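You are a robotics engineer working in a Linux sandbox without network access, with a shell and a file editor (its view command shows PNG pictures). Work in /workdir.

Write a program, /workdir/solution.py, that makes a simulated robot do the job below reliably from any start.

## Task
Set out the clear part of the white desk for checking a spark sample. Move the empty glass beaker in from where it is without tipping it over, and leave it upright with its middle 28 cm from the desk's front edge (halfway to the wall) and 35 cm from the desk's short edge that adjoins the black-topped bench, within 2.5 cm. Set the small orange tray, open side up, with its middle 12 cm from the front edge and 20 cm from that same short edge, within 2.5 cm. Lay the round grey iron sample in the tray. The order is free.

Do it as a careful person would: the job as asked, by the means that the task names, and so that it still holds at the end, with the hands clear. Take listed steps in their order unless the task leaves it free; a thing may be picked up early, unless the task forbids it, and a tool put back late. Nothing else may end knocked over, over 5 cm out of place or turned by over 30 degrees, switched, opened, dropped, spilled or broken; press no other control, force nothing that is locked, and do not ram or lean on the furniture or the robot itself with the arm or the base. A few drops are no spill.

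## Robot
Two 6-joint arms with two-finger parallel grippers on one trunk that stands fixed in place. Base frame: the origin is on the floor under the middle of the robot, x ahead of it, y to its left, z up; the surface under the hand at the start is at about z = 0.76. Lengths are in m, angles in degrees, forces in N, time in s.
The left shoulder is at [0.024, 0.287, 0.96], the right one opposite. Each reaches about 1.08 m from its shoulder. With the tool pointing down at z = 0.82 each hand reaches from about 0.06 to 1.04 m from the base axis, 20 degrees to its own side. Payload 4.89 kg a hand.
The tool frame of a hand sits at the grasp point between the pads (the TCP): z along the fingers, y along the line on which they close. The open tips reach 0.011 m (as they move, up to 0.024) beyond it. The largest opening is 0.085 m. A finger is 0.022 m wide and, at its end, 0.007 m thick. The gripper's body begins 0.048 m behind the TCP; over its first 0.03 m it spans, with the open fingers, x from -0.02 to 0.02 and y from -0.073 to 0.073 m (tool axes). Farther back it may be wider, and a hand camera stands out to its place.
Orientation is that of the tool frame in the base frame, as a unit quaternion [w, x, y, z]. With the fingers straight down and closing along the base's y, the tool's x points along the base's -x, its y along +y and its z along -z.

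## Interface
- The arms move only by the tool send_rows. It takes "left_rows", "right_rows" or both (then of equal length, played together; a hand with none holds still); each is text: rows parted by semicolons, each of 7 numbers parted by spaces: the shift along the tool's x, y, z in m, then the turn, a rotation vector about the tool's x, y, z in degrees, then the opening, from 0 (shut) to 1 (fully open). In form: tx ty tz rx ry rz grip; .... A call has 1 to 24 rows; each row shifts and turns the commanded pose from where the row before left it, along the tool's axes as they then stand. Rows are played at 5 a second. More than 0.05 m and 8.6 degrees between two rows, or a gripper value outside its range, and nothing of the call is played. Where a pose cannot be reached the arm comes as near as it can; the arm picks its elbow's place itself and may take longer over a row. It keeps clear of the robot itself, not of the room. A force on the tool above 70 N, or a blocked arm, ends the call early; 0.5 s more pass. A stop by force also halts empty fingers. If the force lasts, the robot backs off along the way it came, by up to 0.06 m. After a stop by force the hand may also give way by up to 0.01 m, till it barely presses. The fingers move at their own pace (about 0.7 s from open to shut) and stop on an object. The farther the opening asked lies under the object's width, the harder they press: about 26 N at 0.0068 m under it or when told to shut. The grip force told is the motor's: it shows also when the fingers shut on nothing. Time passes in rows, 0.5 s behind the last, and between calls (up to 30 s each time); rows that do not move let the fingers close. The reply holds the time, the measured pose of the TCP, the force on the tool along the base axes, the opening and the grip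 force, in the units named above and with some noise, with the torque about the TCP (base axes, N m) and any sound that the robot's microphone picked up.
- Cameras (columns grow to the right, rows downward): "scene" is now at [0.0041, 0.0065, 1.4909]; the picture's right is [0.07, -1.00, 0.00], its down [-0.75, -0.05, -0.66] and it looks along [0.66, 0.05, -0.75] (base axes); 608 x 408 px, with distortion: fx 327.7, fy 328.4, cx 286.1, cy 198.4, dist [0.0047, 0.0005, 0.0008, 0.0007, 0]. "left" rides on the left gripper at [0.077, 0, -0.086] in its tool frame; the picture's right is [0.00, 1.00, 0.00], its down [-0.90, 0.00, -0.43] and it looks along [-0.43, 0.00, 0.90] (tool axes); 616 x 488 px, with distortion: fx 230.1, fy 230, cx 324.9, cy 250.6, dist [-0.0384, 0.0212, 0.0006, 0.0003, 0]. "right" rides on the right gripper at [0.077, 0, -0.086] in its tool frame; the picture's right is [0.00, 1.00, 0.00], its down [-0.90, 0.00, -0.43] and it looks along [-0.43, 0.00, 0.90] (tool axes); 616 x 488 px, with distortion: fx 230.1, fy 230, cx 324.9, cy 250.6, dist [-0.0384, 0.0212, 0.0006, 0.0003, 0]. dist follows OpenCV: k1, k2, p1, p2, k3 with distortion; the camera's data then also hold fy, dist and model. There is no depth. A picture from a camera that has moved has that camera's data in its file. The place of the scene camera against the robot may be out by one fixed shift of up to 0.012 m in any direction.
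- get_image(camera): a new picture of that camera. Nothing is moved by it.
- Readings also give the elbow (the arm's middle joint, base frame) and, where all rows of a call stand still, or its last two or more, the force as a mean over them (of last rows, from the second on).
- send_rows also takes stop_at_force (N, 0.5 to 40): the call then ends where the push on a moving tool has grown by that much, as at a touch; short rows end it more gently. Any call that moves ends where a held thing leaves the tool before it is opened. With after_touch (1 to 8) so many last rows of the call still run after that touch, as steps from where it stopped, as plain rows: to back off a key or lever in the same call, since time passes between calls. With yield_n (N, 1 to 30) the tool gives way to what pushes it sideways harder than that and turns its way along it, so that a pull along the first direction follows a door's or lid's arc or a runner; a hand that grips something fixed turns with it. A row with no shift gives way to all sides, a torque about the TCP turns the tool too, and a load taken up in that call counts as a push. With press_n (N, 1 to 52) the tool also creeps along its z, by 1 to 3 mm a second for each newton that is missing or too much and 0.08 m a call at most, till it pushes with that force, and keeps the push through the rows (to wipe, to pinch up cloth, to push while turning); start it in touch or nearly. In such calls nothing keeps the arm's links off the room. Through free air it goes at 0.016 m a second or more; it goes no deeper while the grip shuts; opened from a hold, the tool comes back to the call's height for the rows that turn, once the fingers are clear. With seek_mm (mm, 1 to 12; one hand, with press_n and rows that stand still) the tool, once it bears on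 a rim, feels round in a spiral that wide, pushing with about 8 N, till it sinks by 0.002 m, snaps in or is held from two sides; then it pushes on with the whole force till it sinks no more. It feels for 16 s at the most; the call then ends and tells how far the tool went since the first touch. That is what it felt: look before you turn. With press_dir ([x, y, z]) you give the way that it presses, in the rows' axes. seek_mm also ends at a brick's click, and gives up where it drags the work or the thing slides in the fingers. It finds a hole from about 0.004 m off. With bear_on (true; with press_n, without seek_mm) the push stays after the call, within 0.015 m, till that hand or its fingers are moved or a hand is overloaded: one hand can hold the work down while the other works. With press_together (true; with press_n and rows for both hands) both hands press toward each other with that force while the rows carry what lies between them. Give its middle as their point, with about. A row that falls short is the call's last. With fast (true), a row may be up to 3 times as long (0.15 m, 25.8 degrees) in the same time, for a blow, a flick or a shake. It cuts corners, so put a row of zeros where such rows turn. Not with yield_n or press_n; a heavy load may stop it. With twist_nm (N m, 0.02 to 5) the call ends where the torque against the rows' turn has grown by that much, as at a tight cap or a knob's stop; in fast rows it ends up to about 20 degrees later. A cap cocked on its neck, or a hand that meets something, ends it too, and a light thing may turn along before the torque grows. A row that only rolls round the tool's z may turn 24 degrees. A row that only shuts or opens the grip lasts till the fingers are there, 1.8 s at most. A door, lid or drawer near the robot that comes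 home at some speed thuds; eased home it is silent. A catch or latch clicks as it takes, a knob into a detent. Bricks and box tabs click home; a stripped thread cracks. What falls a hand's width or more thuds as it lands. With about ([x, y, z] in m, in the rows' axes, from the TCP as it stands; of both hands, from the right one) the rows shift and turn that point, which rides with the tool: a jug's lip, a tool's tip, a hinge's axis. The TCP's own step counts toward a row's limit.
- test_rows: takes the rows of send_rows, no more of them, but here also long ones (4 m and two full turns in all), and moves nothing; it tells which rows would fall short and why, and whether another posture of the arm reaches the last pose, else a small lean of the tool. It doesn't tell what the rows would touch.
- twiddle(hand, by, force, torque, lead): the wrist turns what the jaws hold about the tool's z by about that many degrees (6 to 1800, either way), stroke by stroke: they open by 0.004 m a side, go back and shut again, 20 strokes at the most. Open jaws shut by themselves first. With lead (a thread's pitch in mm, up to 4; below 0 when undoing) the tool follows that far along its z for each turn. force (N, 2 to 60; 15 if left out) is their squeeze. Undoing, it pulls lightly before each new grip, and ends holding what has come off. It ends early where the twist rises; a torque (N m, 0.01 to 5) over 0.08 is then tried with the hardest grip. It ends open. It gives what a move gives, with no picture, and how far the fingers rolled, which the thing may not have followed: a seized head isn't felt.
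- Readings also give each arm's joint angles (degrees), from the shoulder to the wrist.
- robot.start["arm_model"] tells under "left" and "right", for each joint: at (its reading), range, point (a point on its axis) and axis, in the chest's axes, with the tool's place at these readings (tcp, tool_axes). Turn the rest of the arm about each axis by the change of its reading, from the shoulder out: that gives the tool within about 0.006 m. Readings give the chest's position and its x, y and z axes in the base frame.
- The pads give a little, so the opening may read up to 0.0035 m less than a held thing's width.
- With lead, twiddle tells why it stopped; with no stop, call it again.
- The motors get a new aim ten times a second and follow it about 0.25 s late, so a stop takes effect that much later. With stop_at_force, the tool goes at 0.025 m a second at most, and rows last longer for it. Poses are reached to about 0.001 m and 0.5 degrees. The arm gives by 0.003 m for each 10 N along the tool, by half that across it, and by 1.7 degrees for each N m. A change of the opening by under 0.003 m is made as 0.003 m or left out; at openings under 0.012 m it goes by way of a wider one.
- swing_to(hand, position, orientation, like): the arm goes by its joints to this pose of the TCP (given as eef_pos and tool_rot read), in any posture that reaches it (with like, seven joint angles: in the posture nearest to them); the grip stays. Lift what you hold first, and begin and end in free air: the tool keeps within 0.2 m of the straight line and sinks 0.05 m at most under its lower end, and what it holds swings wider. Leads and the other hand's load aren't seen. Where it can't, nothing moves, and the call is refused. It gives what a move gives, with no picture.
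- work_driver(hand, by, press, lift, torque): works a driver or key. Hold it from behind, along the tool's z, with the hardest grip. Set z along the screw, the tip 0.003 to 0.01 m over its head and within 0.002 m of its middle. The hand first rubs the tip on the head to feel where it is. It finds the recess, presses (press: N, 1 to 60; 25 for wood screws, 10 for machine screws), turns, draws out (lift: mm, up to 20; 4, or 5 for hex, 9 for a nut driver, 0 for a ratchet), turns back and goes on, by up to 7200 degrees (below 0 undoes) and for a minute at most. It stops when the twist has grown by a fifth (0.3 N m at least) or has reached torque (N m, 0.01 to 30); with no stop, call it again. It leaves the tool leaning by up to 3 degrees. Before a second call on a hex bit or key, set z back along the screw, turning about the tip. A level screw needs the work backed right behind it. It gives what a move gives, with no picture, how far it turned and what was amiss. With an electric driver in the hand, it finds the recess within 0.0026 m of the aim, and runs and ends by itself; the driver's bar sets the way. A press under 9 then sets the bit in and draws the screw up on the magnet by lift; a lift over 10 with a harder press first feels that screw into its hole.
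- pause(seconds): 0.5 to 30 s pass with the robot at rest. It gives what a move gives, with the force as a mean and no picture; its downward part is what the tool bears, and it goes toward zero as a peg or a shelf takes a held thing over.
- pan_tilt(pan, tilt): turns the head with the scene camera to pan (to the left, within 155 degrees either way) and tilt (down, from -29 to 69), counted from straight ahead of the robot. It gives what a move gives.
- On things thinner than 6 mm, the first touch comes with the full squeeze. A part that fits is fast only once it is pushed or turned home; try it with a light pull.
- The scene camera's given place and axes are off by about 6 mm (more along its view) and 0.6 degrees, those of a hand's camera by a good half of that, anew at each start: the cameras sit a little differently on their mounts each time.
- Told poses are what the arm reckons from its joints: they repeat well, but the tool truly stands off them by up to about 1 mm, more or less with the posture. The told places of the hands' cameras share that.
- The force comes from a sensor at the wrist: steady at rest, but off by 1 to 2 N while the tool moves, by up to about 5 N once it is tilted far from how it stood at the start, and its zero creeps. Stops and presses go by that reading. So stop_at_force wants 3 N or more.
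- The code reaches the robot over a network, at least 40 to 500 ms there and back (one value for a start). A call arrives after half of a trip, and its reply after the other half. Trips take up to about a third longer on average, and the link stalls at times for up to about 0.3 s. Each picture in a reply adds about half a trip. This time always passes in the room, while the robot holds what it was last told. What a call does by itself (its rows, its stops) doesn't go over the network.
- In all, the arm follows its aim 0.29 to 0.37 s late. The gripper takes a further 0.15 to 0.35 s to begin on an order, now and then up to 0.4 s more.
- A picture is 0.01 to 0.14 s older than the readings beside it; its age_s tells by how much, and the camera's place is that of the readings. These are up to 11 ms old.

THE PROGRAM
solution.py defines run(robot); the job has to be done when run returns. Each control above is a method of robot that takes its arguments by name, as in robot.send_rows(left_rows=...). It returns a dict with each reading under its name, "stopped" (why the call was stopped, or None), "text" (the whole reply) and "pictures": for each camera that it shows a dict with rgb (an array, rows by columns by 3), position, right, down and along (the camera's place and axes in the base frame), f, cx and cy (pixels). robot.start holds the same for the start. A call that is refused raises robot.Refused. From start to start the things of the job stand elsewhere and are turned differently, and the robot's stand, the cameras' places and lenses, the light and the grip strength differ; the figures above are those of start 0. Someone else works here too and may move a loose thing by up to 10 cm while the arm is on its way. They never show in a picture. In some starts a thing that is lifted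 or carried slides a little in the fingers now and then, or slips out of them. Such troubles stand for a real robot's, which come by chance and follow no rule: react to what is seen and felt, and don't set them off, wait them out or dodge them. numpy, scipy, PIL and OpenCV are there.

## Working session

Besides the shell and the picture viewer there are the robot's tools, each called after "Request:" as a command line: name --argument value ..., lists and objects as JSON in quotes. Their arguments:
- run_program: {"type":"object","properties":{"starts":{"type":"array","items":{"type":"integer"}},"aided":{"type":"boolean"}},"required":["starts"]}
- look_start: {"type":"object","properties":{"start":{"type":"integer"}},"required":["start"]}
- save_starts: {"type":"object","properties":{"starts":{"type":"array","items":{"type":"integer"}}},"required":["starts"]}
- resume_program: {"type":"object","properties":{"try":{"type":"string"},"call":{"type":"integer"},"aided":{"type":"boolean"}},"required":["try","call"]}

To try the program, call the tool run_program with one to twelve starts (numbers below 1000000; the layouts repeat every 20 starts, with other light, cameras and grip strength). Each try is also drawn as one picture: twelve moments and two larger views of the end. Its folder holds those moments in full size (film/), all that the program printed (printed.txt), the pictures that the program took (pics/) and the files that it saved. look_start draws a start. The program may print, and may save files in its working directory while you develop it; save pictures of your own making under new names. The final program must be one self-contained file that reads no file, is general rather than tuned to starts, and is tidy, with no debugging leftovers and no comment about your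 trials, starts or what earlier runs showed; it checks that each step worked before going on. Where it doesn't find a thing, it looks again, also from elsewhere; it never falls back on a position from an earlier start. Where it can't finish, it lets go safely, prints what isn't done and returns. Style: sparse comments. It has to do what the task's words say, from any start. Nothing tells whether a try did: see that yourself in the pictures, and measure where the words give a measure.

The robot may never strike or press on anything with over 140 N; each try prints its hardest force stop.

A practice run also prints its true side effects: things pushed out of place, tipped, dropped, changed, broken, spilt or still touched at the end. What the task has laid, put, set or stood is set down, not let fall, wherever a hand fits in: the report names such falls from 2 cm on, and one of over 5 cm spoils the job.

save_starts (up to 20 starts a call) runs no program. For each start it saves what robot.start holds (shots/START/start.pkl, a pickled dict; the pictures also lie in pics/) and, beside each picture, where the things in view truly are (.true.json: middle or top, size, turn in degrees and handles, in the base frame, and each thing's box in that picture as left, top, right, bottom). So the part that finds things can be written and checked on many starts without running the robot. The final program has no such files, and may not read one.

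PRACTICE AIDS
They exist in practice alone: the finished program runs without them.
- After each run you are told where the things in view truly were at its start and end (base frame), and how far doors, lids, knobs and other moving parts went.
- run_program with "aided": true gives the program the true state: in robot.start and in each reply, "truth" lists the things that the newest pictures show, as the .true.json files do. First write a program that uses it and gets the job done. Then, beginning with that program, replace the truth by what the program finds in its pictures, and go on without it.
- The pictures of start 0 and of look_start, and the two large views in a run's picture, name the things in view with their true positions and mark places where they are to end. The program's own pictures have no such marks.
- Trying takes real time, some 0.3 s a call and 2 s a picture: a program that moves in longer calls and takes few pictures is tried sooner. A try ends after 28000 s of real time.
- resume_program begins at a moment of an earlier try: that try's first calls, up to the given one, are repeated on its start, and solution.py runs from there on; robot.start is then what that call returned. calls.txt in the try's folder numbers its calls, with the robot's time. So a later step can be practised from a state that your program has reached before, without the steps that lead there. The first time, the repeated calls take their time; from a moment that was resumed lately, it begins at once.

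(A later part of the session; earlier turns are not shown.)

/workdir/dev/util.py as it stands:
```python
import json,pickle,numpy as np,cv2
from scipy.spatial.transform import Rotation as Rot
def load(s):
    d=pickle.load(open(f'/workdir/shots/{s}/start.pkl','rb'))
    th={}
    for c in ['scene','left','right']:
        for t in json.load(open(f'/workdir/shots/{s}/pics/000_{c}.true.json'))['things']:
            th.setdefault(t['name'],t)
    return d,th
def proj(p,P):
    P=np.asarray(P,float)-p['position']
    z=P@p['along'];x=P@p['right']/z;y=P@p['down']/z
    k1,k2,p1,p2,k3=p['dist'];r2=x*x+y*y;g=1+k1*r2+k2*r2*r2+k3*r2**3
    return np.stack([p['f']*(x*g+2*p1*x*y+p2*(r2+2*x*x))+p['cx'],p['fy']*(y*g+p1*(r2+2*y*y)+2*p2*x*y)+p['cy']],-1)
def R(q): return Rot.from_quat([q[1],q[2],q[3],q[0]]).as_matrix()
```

View /tmp/z.png

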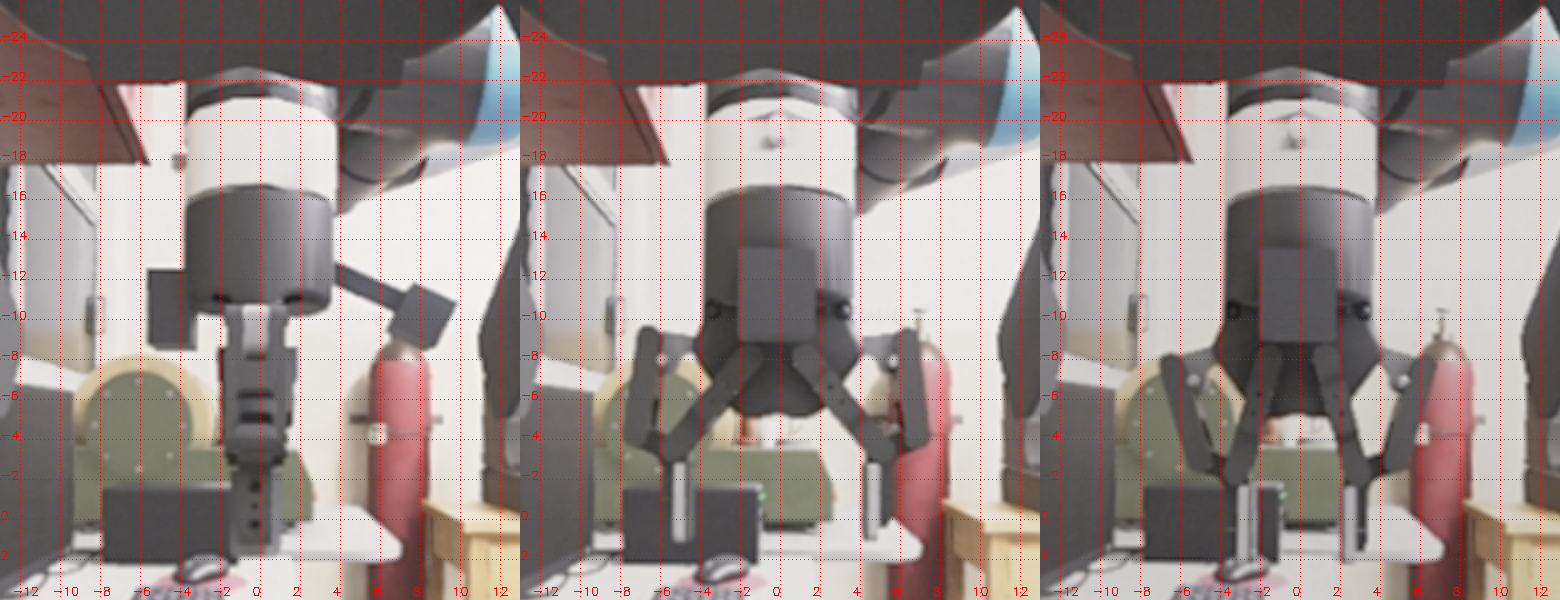

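```bash
cd /workdir/dev; cat > p0_head.py <<'E'
"""Sets out the desk: beaker and tray to their places, the iron sample into the tray.

The right hand does the work and the looking. Each round surveys the desk, plans
the remaining moves for clearance and reach, and makes the first of them.
Lengths are in m, angles in radians; a hand pose is (x, y, z, yaw, tilt).
"""
import itertools
from dataclasses import dataclass, replace

import cv2
import numpy as np
from scipy.optimize import least_squares
from scipy.spatial.transform import Rotation

DEG = np.pi / 180
DESK_Z = 0.76
DESK_DEPTH = 0.56
GOALS = {"beaker": (0.28, 0.35), "tray": (0.12, 0.20)}  # from the front edge, from the short edge
GOAL_SLACK = 0.014

FULL_OPEN = 0.085
TRAVEL_Z = DESK_Z + 0.145
ROUNDS = 16


class Setback(Exception):
    """A step did not work; the desk has to be looked at again."""


class GiveUp(Exception):
    """The job cannot be finished."""


def heading(angle):
    return np.stack([np.cos(angle), np.sin(angle)], -1)


def turned(xy, angle):
    c, s = np.cos(angle), np.sin(angle)
    return np.asarray(xy) @ np.array([[c, s], [-s, c]])


def wrapped(angle, period=2 * np.pi):
    return (angle + period / 2) % period - period / 2


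def at_height(xy, z):
    xy = np.asarray(xy)
    return np.concatenate([xy, np.full(xy.shape[:-1] + (1,), z)], -1)


def lattice(*axes):
    return np.stack(np.meshgrid(*axes, indexing="ij"), -1).reshape(-1, len(axes))


@dataclass(eq=False)
class Body:
    """An upright box or cylinder on the desk; with a wall thickness it is hollow."""
    height: float
    half: tuple = (0.0, 0.0)
    radius: float = 0.0
    wall: float = 0.0
    xy: np.ndarray = None
    yaw: float = 0.0

    @property
    def top(self):
        return DESK_Z + self.height

    def at(self, xy, yaw=0.0):
        return replace(self, xy=np.asarray(xy, float), yaw=float(yaw))

    def outside(self, xy):
        """Signed distance from the outline, seen from above."""
        d = np.abs(turned(xy - self.xy, -self.yaw)) - self.half
        return np.linalg.norm(np.maximum(d, 0), axis=-1) + np.minimum(d.max(-1), 0) - self.radius

    def gap(self, points):
        side = self.outside(points[..., :2])
        if self.wall:
            side = np.maximum(side, -side - self.wall)
        above = points[..., 2] - self.top
        return np.where(above > 0, np.hypot(np.maximum(side, 0), above), side)

    def outline(self):
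        ring = heading(np.arange(48) * 7.5 * DEG)
        if self.radius:
            return self.xy + self.radius * ring
        return self.xy + turned(ring / np.abs(ring).max(1, keepdims=True) * self.half, self.yaw)


BEAKER = Body(height=0.095, radius=0.0355)
SAMPLE = Body(height=0.018, radius=0.021)
TRAY = Body(height=0.024, half=(0.0575, 0.0375), wall=0.003)


@dataclass
class Desk:
    """Desk coordinates run from the front edge to the wall and from the short edge along the desk."""
    corner: np.ndarray
    yaw: float
    clear_length: float = 1.0

    def place(self, coordinates):
        return self.corner + turned(np.multiply(coordinates, (1, -1)), self.yaw)

    def coordinates(self, xy):
        return turned(xy - self.corner, -self.yaw) * (1, -1)

    def holds(self, xy, margin=0.0):
        c = self.coordinates(xy)
        return ((c > margin) & (c < np.array([DESK_DEPTH, self.clear_length]) - margin)).all(-1)

    def surroundings(self):
        end = self.clear_length
        blocks = [((DESK_DEPTH, -1), (1, 2), 1.0),  # wall
                  ((-0.2, -1), (1, 0), 0.15),  # bench
                  ((0, end), (1, 2), 0.03),  # keyboard
                  ((0.65 * DESK_DEPTH, end + 0.04), (1, 2), 0.35)]  # screen behind it
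        return [Body(height, tuple(np.subtract(b, a) / 2)).at(self.place(np.add(a, b) / 2), self.yaw)
                for a, b, height in blocks]

E
cat > p1_hand.py <<'E'

# ---------------------------------------------------------------- the hand

def tool_axes(yaw, tilt):
    """Fingers down, leaning by tilt towards the heading yaw and closing across it."""
    c, s, ct, st = np.cos(yaw), np.sin(yaw), np.cos(tilt), np.sin(tilt)
    return np.array([[-c * ct, -s, c * st], [-s * ct, c, s * st], [-st, 0, -ct]])


def raised(pose, z):
    return np.array([pose[0], pose[1], z, pose[3], pose[4]])


def tip_reach(opening):
    """How far the fingertips stand beyond the TCP; they swing out as they close."""
    return np.sqrt(0.0571 ** 2 - (opening / 2 - 0.005) ** 2) - 0.0325


def hand_parts(opening):
    """Points on the convex parts of the hand, in the tool frame."""
    y, tip = opening / 2, tip_reach(opening)
    narrow, wide = np.linspace(-0.011, 0.011, 5), np.linspace(-0.02, 0.02, 3)
    finger = np.vstack([lattice(narrow, [y, y + 0.004, y + 0.008], [tip]),
                        lattice(narrow, [y, y + 0.015], [tip - 0.012, tip - 0.04])])
    linkage = np.vstack([lattice(wide, y + np.array([0.003, 0.018, 0.033]), [tip - 0.04]),
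                         lattice(wide, np.linspace(0.005, 0.075, 6), [-0.07])])
    palm = lattice(wide, wide, [-0.048, -0.07])
    return [finger, finger * (1, -1, 1), linkage, linkage * (1, -1, 1), palm]


def hand_points(opening):
    wrist = np.vstack([at_height(0.04 * heading(np.arange(12) * 30 * DEG), z) for z in (-0.1, -0.14, -0.18)])
    fittings = lattice([-0.056, -0.035, 0.063, 0.08, 0.1], [-0.02, 0, 0.02], [-0.084])
    return np.vstack(hand_parts(opening) + [wrist, fittings])


class Arm:
    def __init__(self, robot, side, reading):
        self.robot, self.side, self.reading = robot, side, reading
        self.opening = FULL_OPEN
        model = robot.start["arm_model"][side]
        joints, tcp = np.array(model["point"]), np.array(model["tcp"])
        pitch_axis = np.array(model["axis"][1])
        links = np.diff(joints[[1, 3, 4]], axis=0)
        self.base = joints[0] + robot.start["chest position"]
        self.length = np.linalg.norm(np.cross(links, pitch_axis), axis=1).sum()
        self.offset = (joints[5] - joints[0]) @ pitch_axis
        self.tool_length = (tcp - joints[5]) @ np.array(model["tool_axes"][2])
        self.wrist_length = np.linalg.norm(np.cross(tcp - joints[5], model["tool_axes"][2]))

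    @property
    def position(self):
        return np.array(self.reading[self.side + "_eef_pos"])

    @property
    def axes(self):
        return Rotation.from_quat(np.roll(self.reading[self.side + "_tool_rot"], -1)).as_matrix()

    @property
    def pose(self):
        axes = self.axes
        yaw = np.arctan2(-axes[0, 1], axes[1, 1])
        return np.array([*self.position, yaw, np.arctan2(heading(yaw) @ axes[:2, 2], -axes[2, 2])])

    @property
    def width(self):
        return self.reading[self.side + "_grip_width"]

    def wrist_joints(self, pose):
        """Middles of the two wrist joints behind the hand; the second ends the forearm."""
        along = tool_axes(*pose[3:])[:, 2]
        near = pose[:3] - self.tool_length * along
        out = (near - self.base)[:2]
        swing = np.arctan2(out[1], out[0]) - np.arcsin(self.offset / np.linalg.norm(out))
        side = np.array([-np.sin(swing), np.cos(swing), 0])
        forward = np.cross(along, side)
        forward /= np.linalg.norm(forward)
        return np.array([near, near - self.wrist_length * forward - self.offset * side])

    def spare_reach(self, pose):
        return self.length - np.linalg.norm(self.wrist_joints(pose)[1] - self.base)

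    def send(self, rows, **options):
        grip = np.clip(self.opening / FULL_OPEN, 0, 1)
        text = ";".join(" ".join(f"{v:.5f}" for v in (*row, grip)) for row in rows)
        self.reading = self.robot.send_rows(**{self.side + "_rows": text}, **options)
        return self.reading["stopped"]

    def glide(self, target, step, **options):
        """Goes straight to the pose by at most step a row; returns why it stopped short, or None."""
        while True:
            start, axes = self.pose, self.axes
            way = target - start
            turn_step = min(6, 300 * step) * DEG
            count = int(max(np.linalg.norm(way[:3]) / step, np.linalg.norm(way[3:]) / turn_step)) + 1
            rows = []
            for i in range(1, min(count, 24) + 1):
                following = tool_axes(*(start + way * i / count)[3:])
                turn = Rotation.from_matrix(axes.T @ following).as_rotvec(degrees=True)
                rows.append([*(way[:3] / count) @ axes, *turn])
                axes = following
            stopped = self.send(rows, **options)
            if stopped or count <= 24:
                return stopped
            if np.linalg.norm(self.pose - (start + way * 24 / count)) > 0.03:
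                return "the arm fell short of its pose"

    def move(self, target, step=0.035):
        for _ in range(2):
            stopped = self.glide(target, step)
            if stopped:
                raise Setback(stopped)
            if np.abs(self.pose - target)[:3].max() < 0.004 and np.abs(self.pose - target)[3:].max() < 2 * DEG:
                return
        raise Setback("the arm fell short of its pose")

    def feel_to(self, target, step=0.005):
        """Goes slowly and returns whether something was touched on the way."""
        stopped = self.glide(target, step, stop_at_force=4)
        if stopped and "as was asked" not in stopped:
            raise Setback(stopped)
        return bool(stopped)

    def rise(self, z=TRAVEL_Z):
        if self.position[2] < z - 0.005:
            self.move(raised(self.pose, z), step=0.02)

    def travel(self, target):
        self.rise()
        self.move(target)

    def set_fingers(self, opening):
        self.opening = opening
        self.send([[0] * 6] * 3)

E
cat > p3_plan.py <<'E'

# ---------------------------------------------------------------- planning

MIN_CLEARANCE = 0.004
GOOD_CLEARANCE = 0.025
TILTS = np.array([0, 12, 24, 35, -12, -24]) * DEG
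YAW_LIMIT = 136 * DEG


@dataclass(eq=False)
class Grasp:
    """A hold on a thing, in that thing's own frame."""
    offset: np.ndarray
    height: float
    yaw: float
    tilt: float
    width: float
    opening: float
    cost: float

    def pose(self, body):
        xy = body.xy + turned(self.offset, body.yaw)
        return np.array([*xy, DESK_Z + self.height, wrapped(body.yaw + self.yaw), self.tilt])


def low_grasp(contact, floor, yaw, tilt, width, opening, cost=0.0):
    """A hold with the fingertips just above the floor that the thing stands on."""
    tip = tip_reach(width)
    height = floor + 0.0035 + tip * np.cos(tilt) + 0.011 * abs(np.sin(tilt))
    offset = contact - (tip - 0.008) * np.sin(tilt) * heading(yaw)
    return Grasp(offset, height, yaw, tilt, width, opening, cost)


def grasps(name):
    middle = np.zeros(2)
    if name == "tray":
        for yaw, tilt in lattice(np.arange(4) * 90 * DEG, TILTS):
            across = heading(yaw + 90 * DEG)
            half = np.abs(across) @ TRAY.half
            if 2 * half < FULL_OPEN:
                yield low_grasp(middle, 0, yaw, tilt, 2 * half, FULL_OPEN)
            for side in (1, -1):
                wall = side * (half - TRAY.wall / 2) * across
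                yield low_grasp(wall, TRAY.wall, yaw, tilt, TRAY.wall, 0.022, cost=0.014)
        return
    for yaw, tilt in lattice(np.arange(-135, 136, 15) * DEG, TILTS[:4]):
        if name == "beaker":
            depth = 0.032 * np.cos(tilt) - 0.025 * abs(np.sin(tilt))
            yield Grasp(middle, BEAKER.height - depth, yaw, tilt, 2 * BEAKER.radius, FULL_OPEN, 0.0)
        else:
            yield low_grasp(middle, 0, yaw, tilt, 2 * SAMPLE.radius, 2 * SAMPLE.radius + 0.02)


def lies_in(sample, tray):
    return tray.outside(sample.xy) < -(SAMPLE.radius - 0.002)


@dataclass(eq=False)
class Move:
    name: str
    grasp: Grasp
    end: Body
    merit: float


class Planner:
    def __init__(self, arm, desk):
        self.arm, self.desk = arm, desk

    def undone(self, things):
        names = [name for name, goal in GOALS.items()
                 if np.linalg.norm(things[name].xy - self.desk.place(goal)) > GOAL_SLACK]
        return names if lies_in(things["sample"], things["tray"]) else names + ["sample"]

    def obstacles(self, name, things):
        riding = name == "tray" and lies_in(things["sample"], things["tray"])
        others = [body for other, body in things.items()
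                  if other != name and not (riding and other == "sample")]
        return others + self.desk.surroundings()

    def clearance(self, grasp, bodies, obstacles, opening, lift=0.0):
        """Least gap of wrist, hand and held thing to the obstacles, for each place of the thing."""
        hand = hand_points(opening)
        points, wrists = [], []
        for body in bodies:
            pose = grasp.pose(body) + (0, 0, lift, 0, 0)
            points.append(np.vstack([pose[:3] + hand @ tool_axes(*pose[3:]).T,
                                     at_height(body.outline(), DESK_Z + lift)]))
            wrists.append(self.arm.wrist_joints(pose))
        points, wrists = np.array(points), np.array(wrists)
        return np.min([np.minimum(o.gap(points).min(1), o.gap(wrists).min(1) - 0.065) for o in obstacles], 0)

    def merit(self, grasp, body, obstacles):
        """Clearance of a hold, less a little for awkwardness; None where it is not possible."""
        pose = grasp.pose(body)
        spare = min(self.arm.spare_reach(pose), self.arm.spare_reach(raised(pose, TRAVEL_Z)))
        if spare < 0.008 or abs(pose[3]) > YAW_LIMIT:
            return None
        clearance = self.clearance(grasp, [body], obstacles, grasp.opening)[0]
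        if clearance < MIN_CLEARANCE:
            return None
        awkward = grasp.cost + 0.012 * abs(grasp.tilt) + 0.001 * abs(pose[3]) + 0.2 * max(0.025 - spare, 0)
        return min(clearance, GOOD_CLEARANCE) - awkward

    def best_move(self, name, xy, things):
        body, obstacles = things[name], self.obstacles(name, things)
        picks = [(self.merit(g, body, obstacles), g) for g in grasps(name)]
        picks = sorted((p for p in picks if p[0] is not None), key=lambda p: -p[0])
        square = self.desk.yaw + np.array([90, -90]) * DEG
        best = None
        for pick_merit, grasp in picks[:10]:
            start_yaw = grasp.pose(body)[3]
            if name == "tray":
                yaws = [*square, body.yaw]
            elif name == "sample" and things["tray"].outside(xy) < 0:
                yaws = things["tray"].yaw + np.array([90, -90]) * DEG - grasp.yaw
            else:
                yaws = np.arange(-90, 91, 30) * DEG
            for yaw in yaws:
                end = body.at(xy, yaw)
                end_merit = self.merit(grasp, end, obstacles)
                if end_merit is None:
                    continue
                merit = 0.8 * min(pick_merit, end_merit) + 0.2 * max(pick_merit, end_merit)
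                merit -= 0.001 * abs(grasp.pose(end)[3] - start_yaw)
                if name == "tray":
                    merit -= 0.005 * abs(wrapped(yaw - square[0], np.pi))
                if best is None or merit > best.merit:
                    best = Move(name, grasp, end, merit)
        return best

    def destination(self, name, things):
        return things["tray"].xy if name == "sample" else self.desk.place(GOALS[name])

    def free_spot(self, name, things):
        """The nearest place that is well clear of the other things and of the goals."""
        spots = self.desk.place(lattice(np.arange(0.09, 0.33, 0.03), np.arange(0.15, self.desk.clear_length - 0.1, 0.03)))
        taken = [b.xy for n, b in things.items() if n != name] + [self.desk.place(g) for g in GOALS.values()]
        room = np.min([np.linalg.norm(spots - xy, axis=1) for xy in taken], 0)
        return spots[np.argmax(np.minimum(room, 0.17) - 0.05 * np.linalg.norm(spots - things[name].xy, axis=1))]

    def sequence(self, steps, things):
        """The moves for (name, place or None for its goal) in turn, or None if one is blocked."""
        things, moves = dict(things), []
        for name, xy in steps:
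            move = self.best_move(name, self.destination(name, things) if xy is None else xy, things)
            if move is None:
                return None
            if name == "tray" and lies_in(things["sample"], things["tray"]):
                things["sample"] = SAMPLE.at(move.end.xy)
            things[name] = move.end if name == "tray" else move.end.at(move.end.xy)
            moves.append(move)
        return moves

    def next_move(self, things):
        undone = self.undone(things)
        orders = [[(name, None) for name in order] for order in itertools.permutations(undone)
                  if "tray" not in order or "sample" not in order[:order.index("tray")]]
        aside = [[(name, self.free_spot(name, things))] + order for name in undone for order in orders]
        single = [[order[0]] for order in orders]

        def worth(moves):
            return min(m.merit for m in moves) + 0.1 * sum(m.merit for m in moves) / len(moves)

        for choices in (orders, aside, single):
            plans = [moves for moves in (self.sequence(steps, things) for steps in choices) if moves]
            if plans:
                return max(plans, key=worth)[0]
        raise Setback("no safe hold was found")

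    def route(self, move, things):
        """The lift and the way for a carry: low and round the other things where that is possible."""
        body, grasp, obstacles = things[move.name], move.grasp, self.obstacles(move.name, things)
        turn = grasp.pose(move.end)[3] - grasp.pose(body)[3]
        vias = self.desk.place(lattice(np.arange(0.08, 0.46, 0.05), np.arange(0.12, self.desk.clear_length - 0.05, 0.05)))
        vias = np.vstack([(body.xy + move.end.xy) / 2, vias])
        first, second = np.linalg.norm(vias - body.xy, axis=1), np.linalg.norm(vias - move.end.xy, axis=1)
        for lift in (0.025, 0.042, BEAKER.height + 0.025):
            ends = self.clearance(grasp, [body, move.end], obstacles, grasp.width, lift)
            for i in np.argsort(first + second - 1e-6 * (np.arange(len(vias)) == 0))[:60]:
                via = body.at(vias[i], body.yaw + turn * first[i] / (first[i] + second[i] + 1e-9))
                knots = np.array([[*body.xy, body.yaw], [*via.xy, via.yaw], [*move.end.xy, body.yaw + turn]])
                way = np.vstack([np.linspace(a, b, int(np.linalg.norm(b - a) / 0.03 + np.linalg.norm((b - a)[:2]) / 0.02) + 2)
                                 for a, b in zip(knots, knots[1:])])
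                places = [body.at(w[:2], w[2]) for w in way]
                from_ends = np.linalg.norm(way[:, None, :2] - [body.xy, move.end.xy], axis=2)
                needed = np.minimum((ends - 0.002 + 0.15 * from_ends).min(1), 0.015).clip(MIN_CLEARANCE / 2)
                if (self.clearance(grasp, places, obstacles, grasp.width, lift) < needed).any():
                    continue
                if min(self.arm.spare_reach(grasp.pose(p) + (0, 0, lift, 0, 0)) for p in places) > 0.005:
                    return lift, places[1:] if move.name == "tray" and abs(turn) > 20 * DEG else [via, move.end][i == 0:]
        raise Setback("no free way was found")

E
cat > p4_job.py <<'E'

# ---------------------------------------------------------------- the job

PARK_LEFT = np.array([0.40, 0.45, 1.10, 0, 0])
DESK_VIEWS = [(0.60, 0.02, 1.02, 0, 0), (0.66, 0.10, 0.98, 0, 0), (0.52, 0.0, 1.08, 0, 0),
              (0.70, -0.05, 1.05, 0, 0), (0.56, 0.12, 1.0, 20 * DEG, 0)]
SURVEY_VIEWS = [(0.21, 0.45, 0.27, 0, 8), (0.30, 0.50, 0.22, 0, 20), (0.14, 0.58, 0.22, 0, 0),
                (0.16, 0.26, 0.22, 0, 0), (0.30, 0.30, 0.20, 20, 25), (0.22, 0.50, 0.22, -60, 0),
                (0.20, 0.38, 0.22, 70, 0)]
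TASKS = {"beaker": "the beaker is not at its place", "tray": "the tray is not at its place",
         "sample": "the sample is not in the tray"}


class Job:
    def __init__(self, robot):
        self.robot = robot
        self.arm = Arm(robot, "right", robot.start)
        self.camera_shift = np.zeros(3)
        self.desk = self.planner = None
        self.things = {}
        self.holding = None
        self.undone = list(TASKS)

    def view(self):
        picture = self.robot.get_image(camera=self.arm.side)["pictures"][self.arm.side]
        return View(picture, self.arm.position, self.arm.axes, self.arm.width, self.camera_shift)

    def look(self, names):
        view = self.view()
        found = {name: FINDERS[name](view, self.desk) for name in names}
        return {name: body for name, body in found.items() if body is not None}

    def prepare(self):
        left = Arm(self.robot, "left", self.robot.start)
        left.rise(PARK_LEFT[2])
        left.move(PARK_LEFT)
        for pose in DESK_VIEWS[:2]:
            self.arm.travel(np.array(pose))
            self.desk = find_desk(self.view())
        self.planner = Planner(self.arm, self.desk)

    def survey(self):
        found = {}
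        self.arm.rise()
        if self.arm.opening != FULL_OPEN:
            self.arm.set_fingers(FULL_OPEN)
        for depth, along, height, yaw, tilt in SURVEY_VIEWS:
            pose = np.array([*self.desk.place((depth, along)), DESK_Z + height, yaw * DEG, tilt * DEG])
            while self.arm.spare_reach(pose) < 0.015:
                pose[0] -= 0.01
            self.arm.travel(pose)
            found.update(self.look([name for name in TASKS if name not in found]))
            if len(found) == len(TASKS):
                self.things = found
                self.undone = self.planner.undone(found)
                return
        raise GiveUp("could not find the " + " and the ".join(n for n in TASKS if n not in found))

    def sight(self, name):
        """Looks from close by and corrects the places; the named thing has to be about where it was."""
        found = self.look([other for other in TASKS if other != self.holding])
        if name not in found:
            raise Setback(f"the {name} is not seen under the hand")
        for other, body in found.items():
            known = self.things[other]
            body = body.at(body.xy, known.yaw + wrapped(body.yaw - known.yaw, np.pi))
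            moved = np.linalg.norm(body.xy - known.xy) > 0.015 or abs(body.yaw - known.yaw) > 12 * DEG
            if moved or other == name:
                self.things[other] = body
            if moved and not self.holding:
                raise Setback(f"the {other} is not where it was")

    def pick(self, move):
        name, grasp, arm = move.name, move.grasp, self.arm
        arm.travel(raised(grasp.pose(self.things[name]), TRAVEL_Z))
        self.sight(name)
        arm.opening = grasp.opening
        arm.move(raised(grasp.pose(self.things[name]), self.things[name].top + 0.04), step=0.015)
        self.sight(name)
        body = self.things[name]
        obstacles = self.planner.obstacles(name, self.things)
        if self.planner.clearance(grasp, [body], obstacles, grasp.opening)[0] < MIN_CLEARANCE / 2:
            raise Setback(f"there is no room for the fingers at the {name}")
        pose = grasp.pose(body)
        arm.move(raised(pose, arm.position[2]), step=0.01)
        if arm.feel_to(pose):
            raise Setback(f"the fingers touched something on the way down to the {name}")
        self.view()
        route = self.planner.route(move, self.things)
        self.holding = name
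        arm.set_fingers(max(grasp.width - 0.012, 0))
        self.check_hold(grasp)
        return route

    def check_hold(self, grasp):
        if not grasp.width - 0.009 < self.arm.width < grasp.width + 0.005:
            raise Setback(f"the {self.holding} is not properly in the fingers")

    def carry(self, move, lift, places):
        up = np.array([0, 0, lift, 0, 0])
        self.arm.move(self.arm.pose + up, step=0.008)
        self.check_hold(move.grasp)
        for place in places:
            self.arm.move(move.grasp.pose(place) + up, step=0.014)
            self.check_hold(move.grasp)

    def set_down(self, move):
        arm, grasp = self.arm, move.grasp
        self.view()
        pose = grasp.pose(move.end)
        if not arm.feel_to(raised(pose, pose[2] - 0.004), step=0.0025):
            raise Setback(f"the {move.name} did not touch down")
        self.let_go(grasp)

    def let_go(self, grasp):
        self.arm.set_fingers(grasp.opening)
        self.holding = None
        self.arm.move(raised(self.arm.pose, max(self.arm.position[2] + 0.05, TRAVEL_Z)), step=0.012)

    def recover(self, move):
        if self.holding:
            self.let_go(move.grasp)

    def work(self):
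        self.prepare()
        for _ in range(ROUNDS):
            move = None
            try:
                self.survey()
                if not self.undone:
                    return
                move = self.planner.next_move(self.things)
                lift, places = self.pick(move)
                self.carry(move, lift, places)
                self.set_down(move)
            except Setback as setback:
                print(f"Trying again: {setback}.")
                self.recover(move)
        raise GiveUp("too many tries")


def run(robot):
    job = Job(robot)
    try:
        job.work()
        print("Done: beaker and tray stand at their places and the sample lies in the tray.")
    except (GiveUp, Setback, robot.Refused) as trouble:
        print(f"Not finished ({trouble}): " + "; ".join(TASKS[name] for name in job.undone) + ".")
E
cat > p2_stub.py <<'E'

TRUTH = {}
class View:
    def __init__(self, picture, position, axes, opening, shift): pass
def _f(key, body):
    def f(view, desk):
        t = TRUTH.get(key)
        if t is None: return None
        return body.at(t['centre'][:2], t['yaw'] * DEG if body is TRAY else 0)
    return f
FINDERS = {'beaker': _f('lab beaker', BEAKER), 'tray': _f('small sample tray', TRAY), 'sample': _f('spark sample', SAMPLE)}
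def find_desk(view):
    t = TRUTH['spectrometer desk top']['top']
    return Desk(np.array([t[0] - .225, t[1] + .36]), 0.0, .72)
E
cat > hook.py <<'E'

# ---- development logging
import pickle as _pk, time as _tm
if 'TRUTH' not in globals(): TRUTH = {}
_LOG = []
class _Spy:
    def __init__(s, r):
        s.r = r; s.start = r.start; s.Refused = r.Refused; s.last = r.start; s.n = 0
    def _truth(s, o):
        if o.get('truth'):
            TRUTH.clear(); TRUTH.update({t['name']: t for t in o['truth']})
    def send_rows(s, **k):
        o = s.r.send_rows(**k); s.last = o; s.n += 1
        h = 'right' if 'right_rows' in k else 'left'
        snd = [l for l in o['text'].split('\n') if 'sound' in l.lower() or 'heard' in l.lower()]
        print('  #%d t=%.1f' % (s.n, o['t']), h[0], k[h + '_rows'].count(';') + 1, 'F' if 'stop_at_force' in k else '', o[h + '_eef_pos'], 'w', o[h + '_grip_width'], o[h + '_finger_force'], o[h + '_contact_force'], (o['stopped'] or '')[:150], *snd)
        return o
    def get_image(s, camera):
        o = s.r.get_image(camera=camera); s.n += 1; s._truth(o)
        p = dict(o['pictures'][camera]); rgb = p.pop('rgb'); p['png'] = cv2.imencode('.png', rgb)[1]
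        _LOG.append(dict(n=s.n, pic=p, truth=o.get('truth'), holding=getattr(_JOB[0], 'holding', None), read={k: v for k, v in s.last.items() if k.startswith('right_')}))
        print('  #%d picture' % s.n, *['%s %s %s %s' % (t['name'].split()[-1], t['centre'], t['yaw'], t['tilt']) for t in o.get('truth') or [] if t['name'] in ('lab beaker', 'small sample tray', 'spark sample')])
        return o
    def __getattr__(s, a):
        s.n += 1
        return getattr(s.r, a)
_JOB = [None]
_init = Job.__init__
def _i(self, robot):
    _JOB[0] = self; _init(self, robot)
Job.__init__ = _i
_next = Planner.next_move
def _n(self, things):
    t = _tm.process_time(); m = _next(self, things); g = m.grasp
    print('MOVE', m.name, 'from', things[m.name].xy.round(3), 'to', m.end.xy.round(3), 'yaw %.0f->%.0f tilt %.0f w %.3f merit %.4f cpu %.1f' % (g.pose(things[m.name])[3] / DEG, g.pose(m.end)[3] / DEG, g.tilt / DEG, g.width, m.merit, _tm.process_time() - t))
    return m
Planner.next_move = _n
_look = Job.look
def _l(self, *a, **k):
    f = _look(self, *a, **k)
    print('     seen', *['%s %s %.0f' % (n, b.xy.round(4), b.yaw / DEG) for n, b in f.items()])
    return f
Job.look = _l
_run = run
def run(robot):
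    import io, contextlib
    buf = io.StringIO()
    try:
        with contextlib.redirect_stdout(buf):
            _run(_Spy(robot))
    finally:
        open('trace.txt', 'w').write(buf.getvalue())
        _pk.dump(_LOG, open('log.pkl', 'wb'))
        print('\n'.join(l[:110] for l in buf.getvalue().split('\n') if l.startswith(('Try', 'Done', 'Not', 'NOTE'))))
E
cat p0_head.py p1_hand.py p2_stub.py p3_plan.py p4_job.py hook.py > ../solution.py
cat > t_plan.py <<'E'
import sys,time; sys.path.insert(0,'/workdir')
from util import *
import solution as S
class Rb: pass
for s in range(20):
    d,th=load(s);rb=Rb();rb.start=d
    arm=S.Arm(rb,'right',d)
    if s==0: print(arm.base,arm.length,arm.offset,arm.tool_length,arm.wrist_length,arm.wrist_joints(arm.pose))
    t=th['spectrometer desk top']['top'];desk=S.Desk(np.array([t[0]-.225,t[1]+.36]),0.,.72)
    things={'beaker':S.BEAKER.at(th['lab beaker']['centre'][:2]),'tray':S.TRAY.at(th['small sample tray']['centre'][:2],-np.pi/2),'sample':S.SAMPLE.at(th['spark sample']['centre'][:2])}
    P=S.Planner(arm,desk);out=[];t0=time.time()
    while P.undone(things):
        m=S._next(P,things);lift,pl=P.route(m,things);g=m.grasp
        out.append('%s y%.0f>%.0f t%.0f w%.0f m%.0f L%.0f n%d'%(m.name,g.pose(things[m.name])[3]/S.DEG,g.pose(m.end)[3]/S.DEG,g.tilt/S.DEG,g.width*1e3,m.merit*1e3,lift*1e3,len(pl)))
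        things[m.name]=m.end if m.name=='tray' else m.end.at(m.end.xy)
    print(s,' | '.join(out),'%.1fs'%(time.time()-t0))
E
python3 t_plan.py
```

```text
[ 0.0601 -0.42    0.96  ] 0.8170427873103105 0.13400399999999998 0.24203317 0.09995464137985839 [[ 0.5104     -0.2312      1.28573317]
 [ 0.42706157 -0.37612311  1.28573317]]Traceback (most recent call last):
  File "/workdir/dev/t_plan.py", line 13, in <module>
    m=S._next(P,things);lift,pl=P.route(m,things);g=m.grasp
                                ~~~~~~~^^^^^^^^^^
  File "/workdir/solution.py", line 462, in route
    return lift, places[1:] if move.name == "tray" and abs(turn) > 20 * DEG else [via, move.end][i == 0:]
                                                                                 ~~~~~~~~~~~~~~~^^^^^^^^^
TypeError: slice indices must be integers or None or have an __index__ method
```

```bash
cd /workdir/dev; python3 - <<'E'
s=open('p3_plan.py').read()
s=s.replace('''return lift, places[1:] if move.name == "tray" and abs(turn) > 20 * DEG else [via, move.end][i == 0:]''','''return lift, [move.end] if i == 0 and abs(turn) < 45 * DEG else [via, move.end]''')
open('p3_plan.py','w').write(s)
E
cat p0_head.py p1_hand.py p2_stub.py p3_plan.py p4_job.py hook.py > ../solution.py; python3 t_plan.py
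```

```text
[ 0.0601 -0.42    0.96  ] 0.8170427873103105 0.13400399999999998 0.24203317 0.09995464137985839 [[ 0.5104     -0.2312      1.28573317]
 [ 0.42706157 -0.37612311  1.28573317]]
0 tray y-90>-90 t0 w75 m22 L25 n1 | beaker y0>0 t0 w71 m25 L25 n2 | sample y0>0 t0 w42 m12 L42 n1 1.5s
1 beaker y0>0 t0 w71 m25 L25 n2 | tray y90>90 t0 w75 m23 L25 n2 | sample y0>0 t0 w42 m12 L42 n1 1.6s
2 beaker y0>0 t0 w71 m25 L25 n2 | tray y-90>-90 t0 w75 m23 L42 n2 | sample y0>0 t0 w42 m12 L42 n1 2.0s
3 beaker y0>0 t0 w71 m25 L25 n1 | tray y-90>-90 t0 w75 m23 L25 n2 | sample y0>0 t0 w42 m12 L42 n1 1.5s
4 beaker y0>0 t0 w71 m25 L25 n1 | tray y-90>-90 t0 w75 m23 L25 n2 | sample y0>0 t0 w42 m12 L42 n1 1.4s
5 tray y-90>-90 t-12 w75 m19 L25 n1 | beaker y0>0 t0 w71 m25 L25 n1 | sample y0>0 t0 w42 m12 L42 n1 1.4s
6 tray y-90>-90 t0 w75 m23 L25 n2 | sample y0>0 t0 w42 m12 L42 n1 | beaker y0>0 t0 w71 m25 L25 n1 1.4s
7 beaker y0>0 t0 w71 m25 L25 n1 | tray y-90>-90 t0 w75 m23 L42 n2 | sample y0>0 t0 w42 m12 L42 n1 2.0s
8 beaker y0>0 t0 w71 m25 L25 n1 | tray y-90>-90 t0 w75 m21 L120 n1 | sample y0>0 t0 w42 m12 L42 n1 2.1s
9 beaker y0>0 t0 w71 m25 L25 n1 | tray y-90>-90 t0 w75 m23 L25 n2 | sample y0>0 t0 w42 m12 L42 n1 1.5s
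10 beaker y0>0 t0 w71 m25 L25 n1 | tray y-90>-90 t0 w75 m23 L25 n2 | sample y0>0 t0 w42 m12 L42 n1 1.5s
11 beaker y0>0 t0 w71 m25 L25 n1 | tray y-90>-90 t0 w75 m23 L25 n1 | sample y0>0 t0 w42 m12 L42 n1 1.2s
12 beaker y0>0 t0 w71 m25 L25 n1 | tray y-90>-90 t0 w75 m23 L42 n2 | sample y0>0 t0 w42 m12 L42 n1 1.9s
13 beaker y0>0 t0 w71 m25 L25 n1 | tray y90>90 t0 w75 m23 L42 n2 | sample y0>0 t0 w42 m12 L42 n1 1.8s
14 tray y-90>-90 t0 w75 m23 L25 n2 | sample y0>0 t0 w42 m12 L42 n1 | beaker y0>0 t0 w71 m25 L25 n1 1.4s
15 beaker y0>0 t0 w71 m25 L25 n2 | tray y-90>-90 t0 w75 m23 L42 n1 | sample y0>0 t0 w42 m12 L42 n1 2.0s
16 beaker y0>0 t0 w71 m25 L25 n2 | tray y-90>-90 t0 w75 m23 L42 n1 | sample y0>0 t0 w42 m12 L42 n1 1.7s
17 beaker y0>0 t0 w71 m25 L42 n1 | tray y90>90 t0 w75 m23 L42 n2 | sample y0>0 t0 w42 m12 L42 n1 2.0s
18 beaker y0>0 t0 w71 m25 L25 n1 | tray y-90>-90 t0 w75 m23 L42 n1 | sample y0>0 t0 w42 m12 L42 n1 1.7s
19 beaker y0>0 t0 w71 m25 L25 n1 | tray y-90>-90 t0 w75 m23 L42 n2 | sample y0>0 t0 w42 m12 L42 n1 1.8s
```

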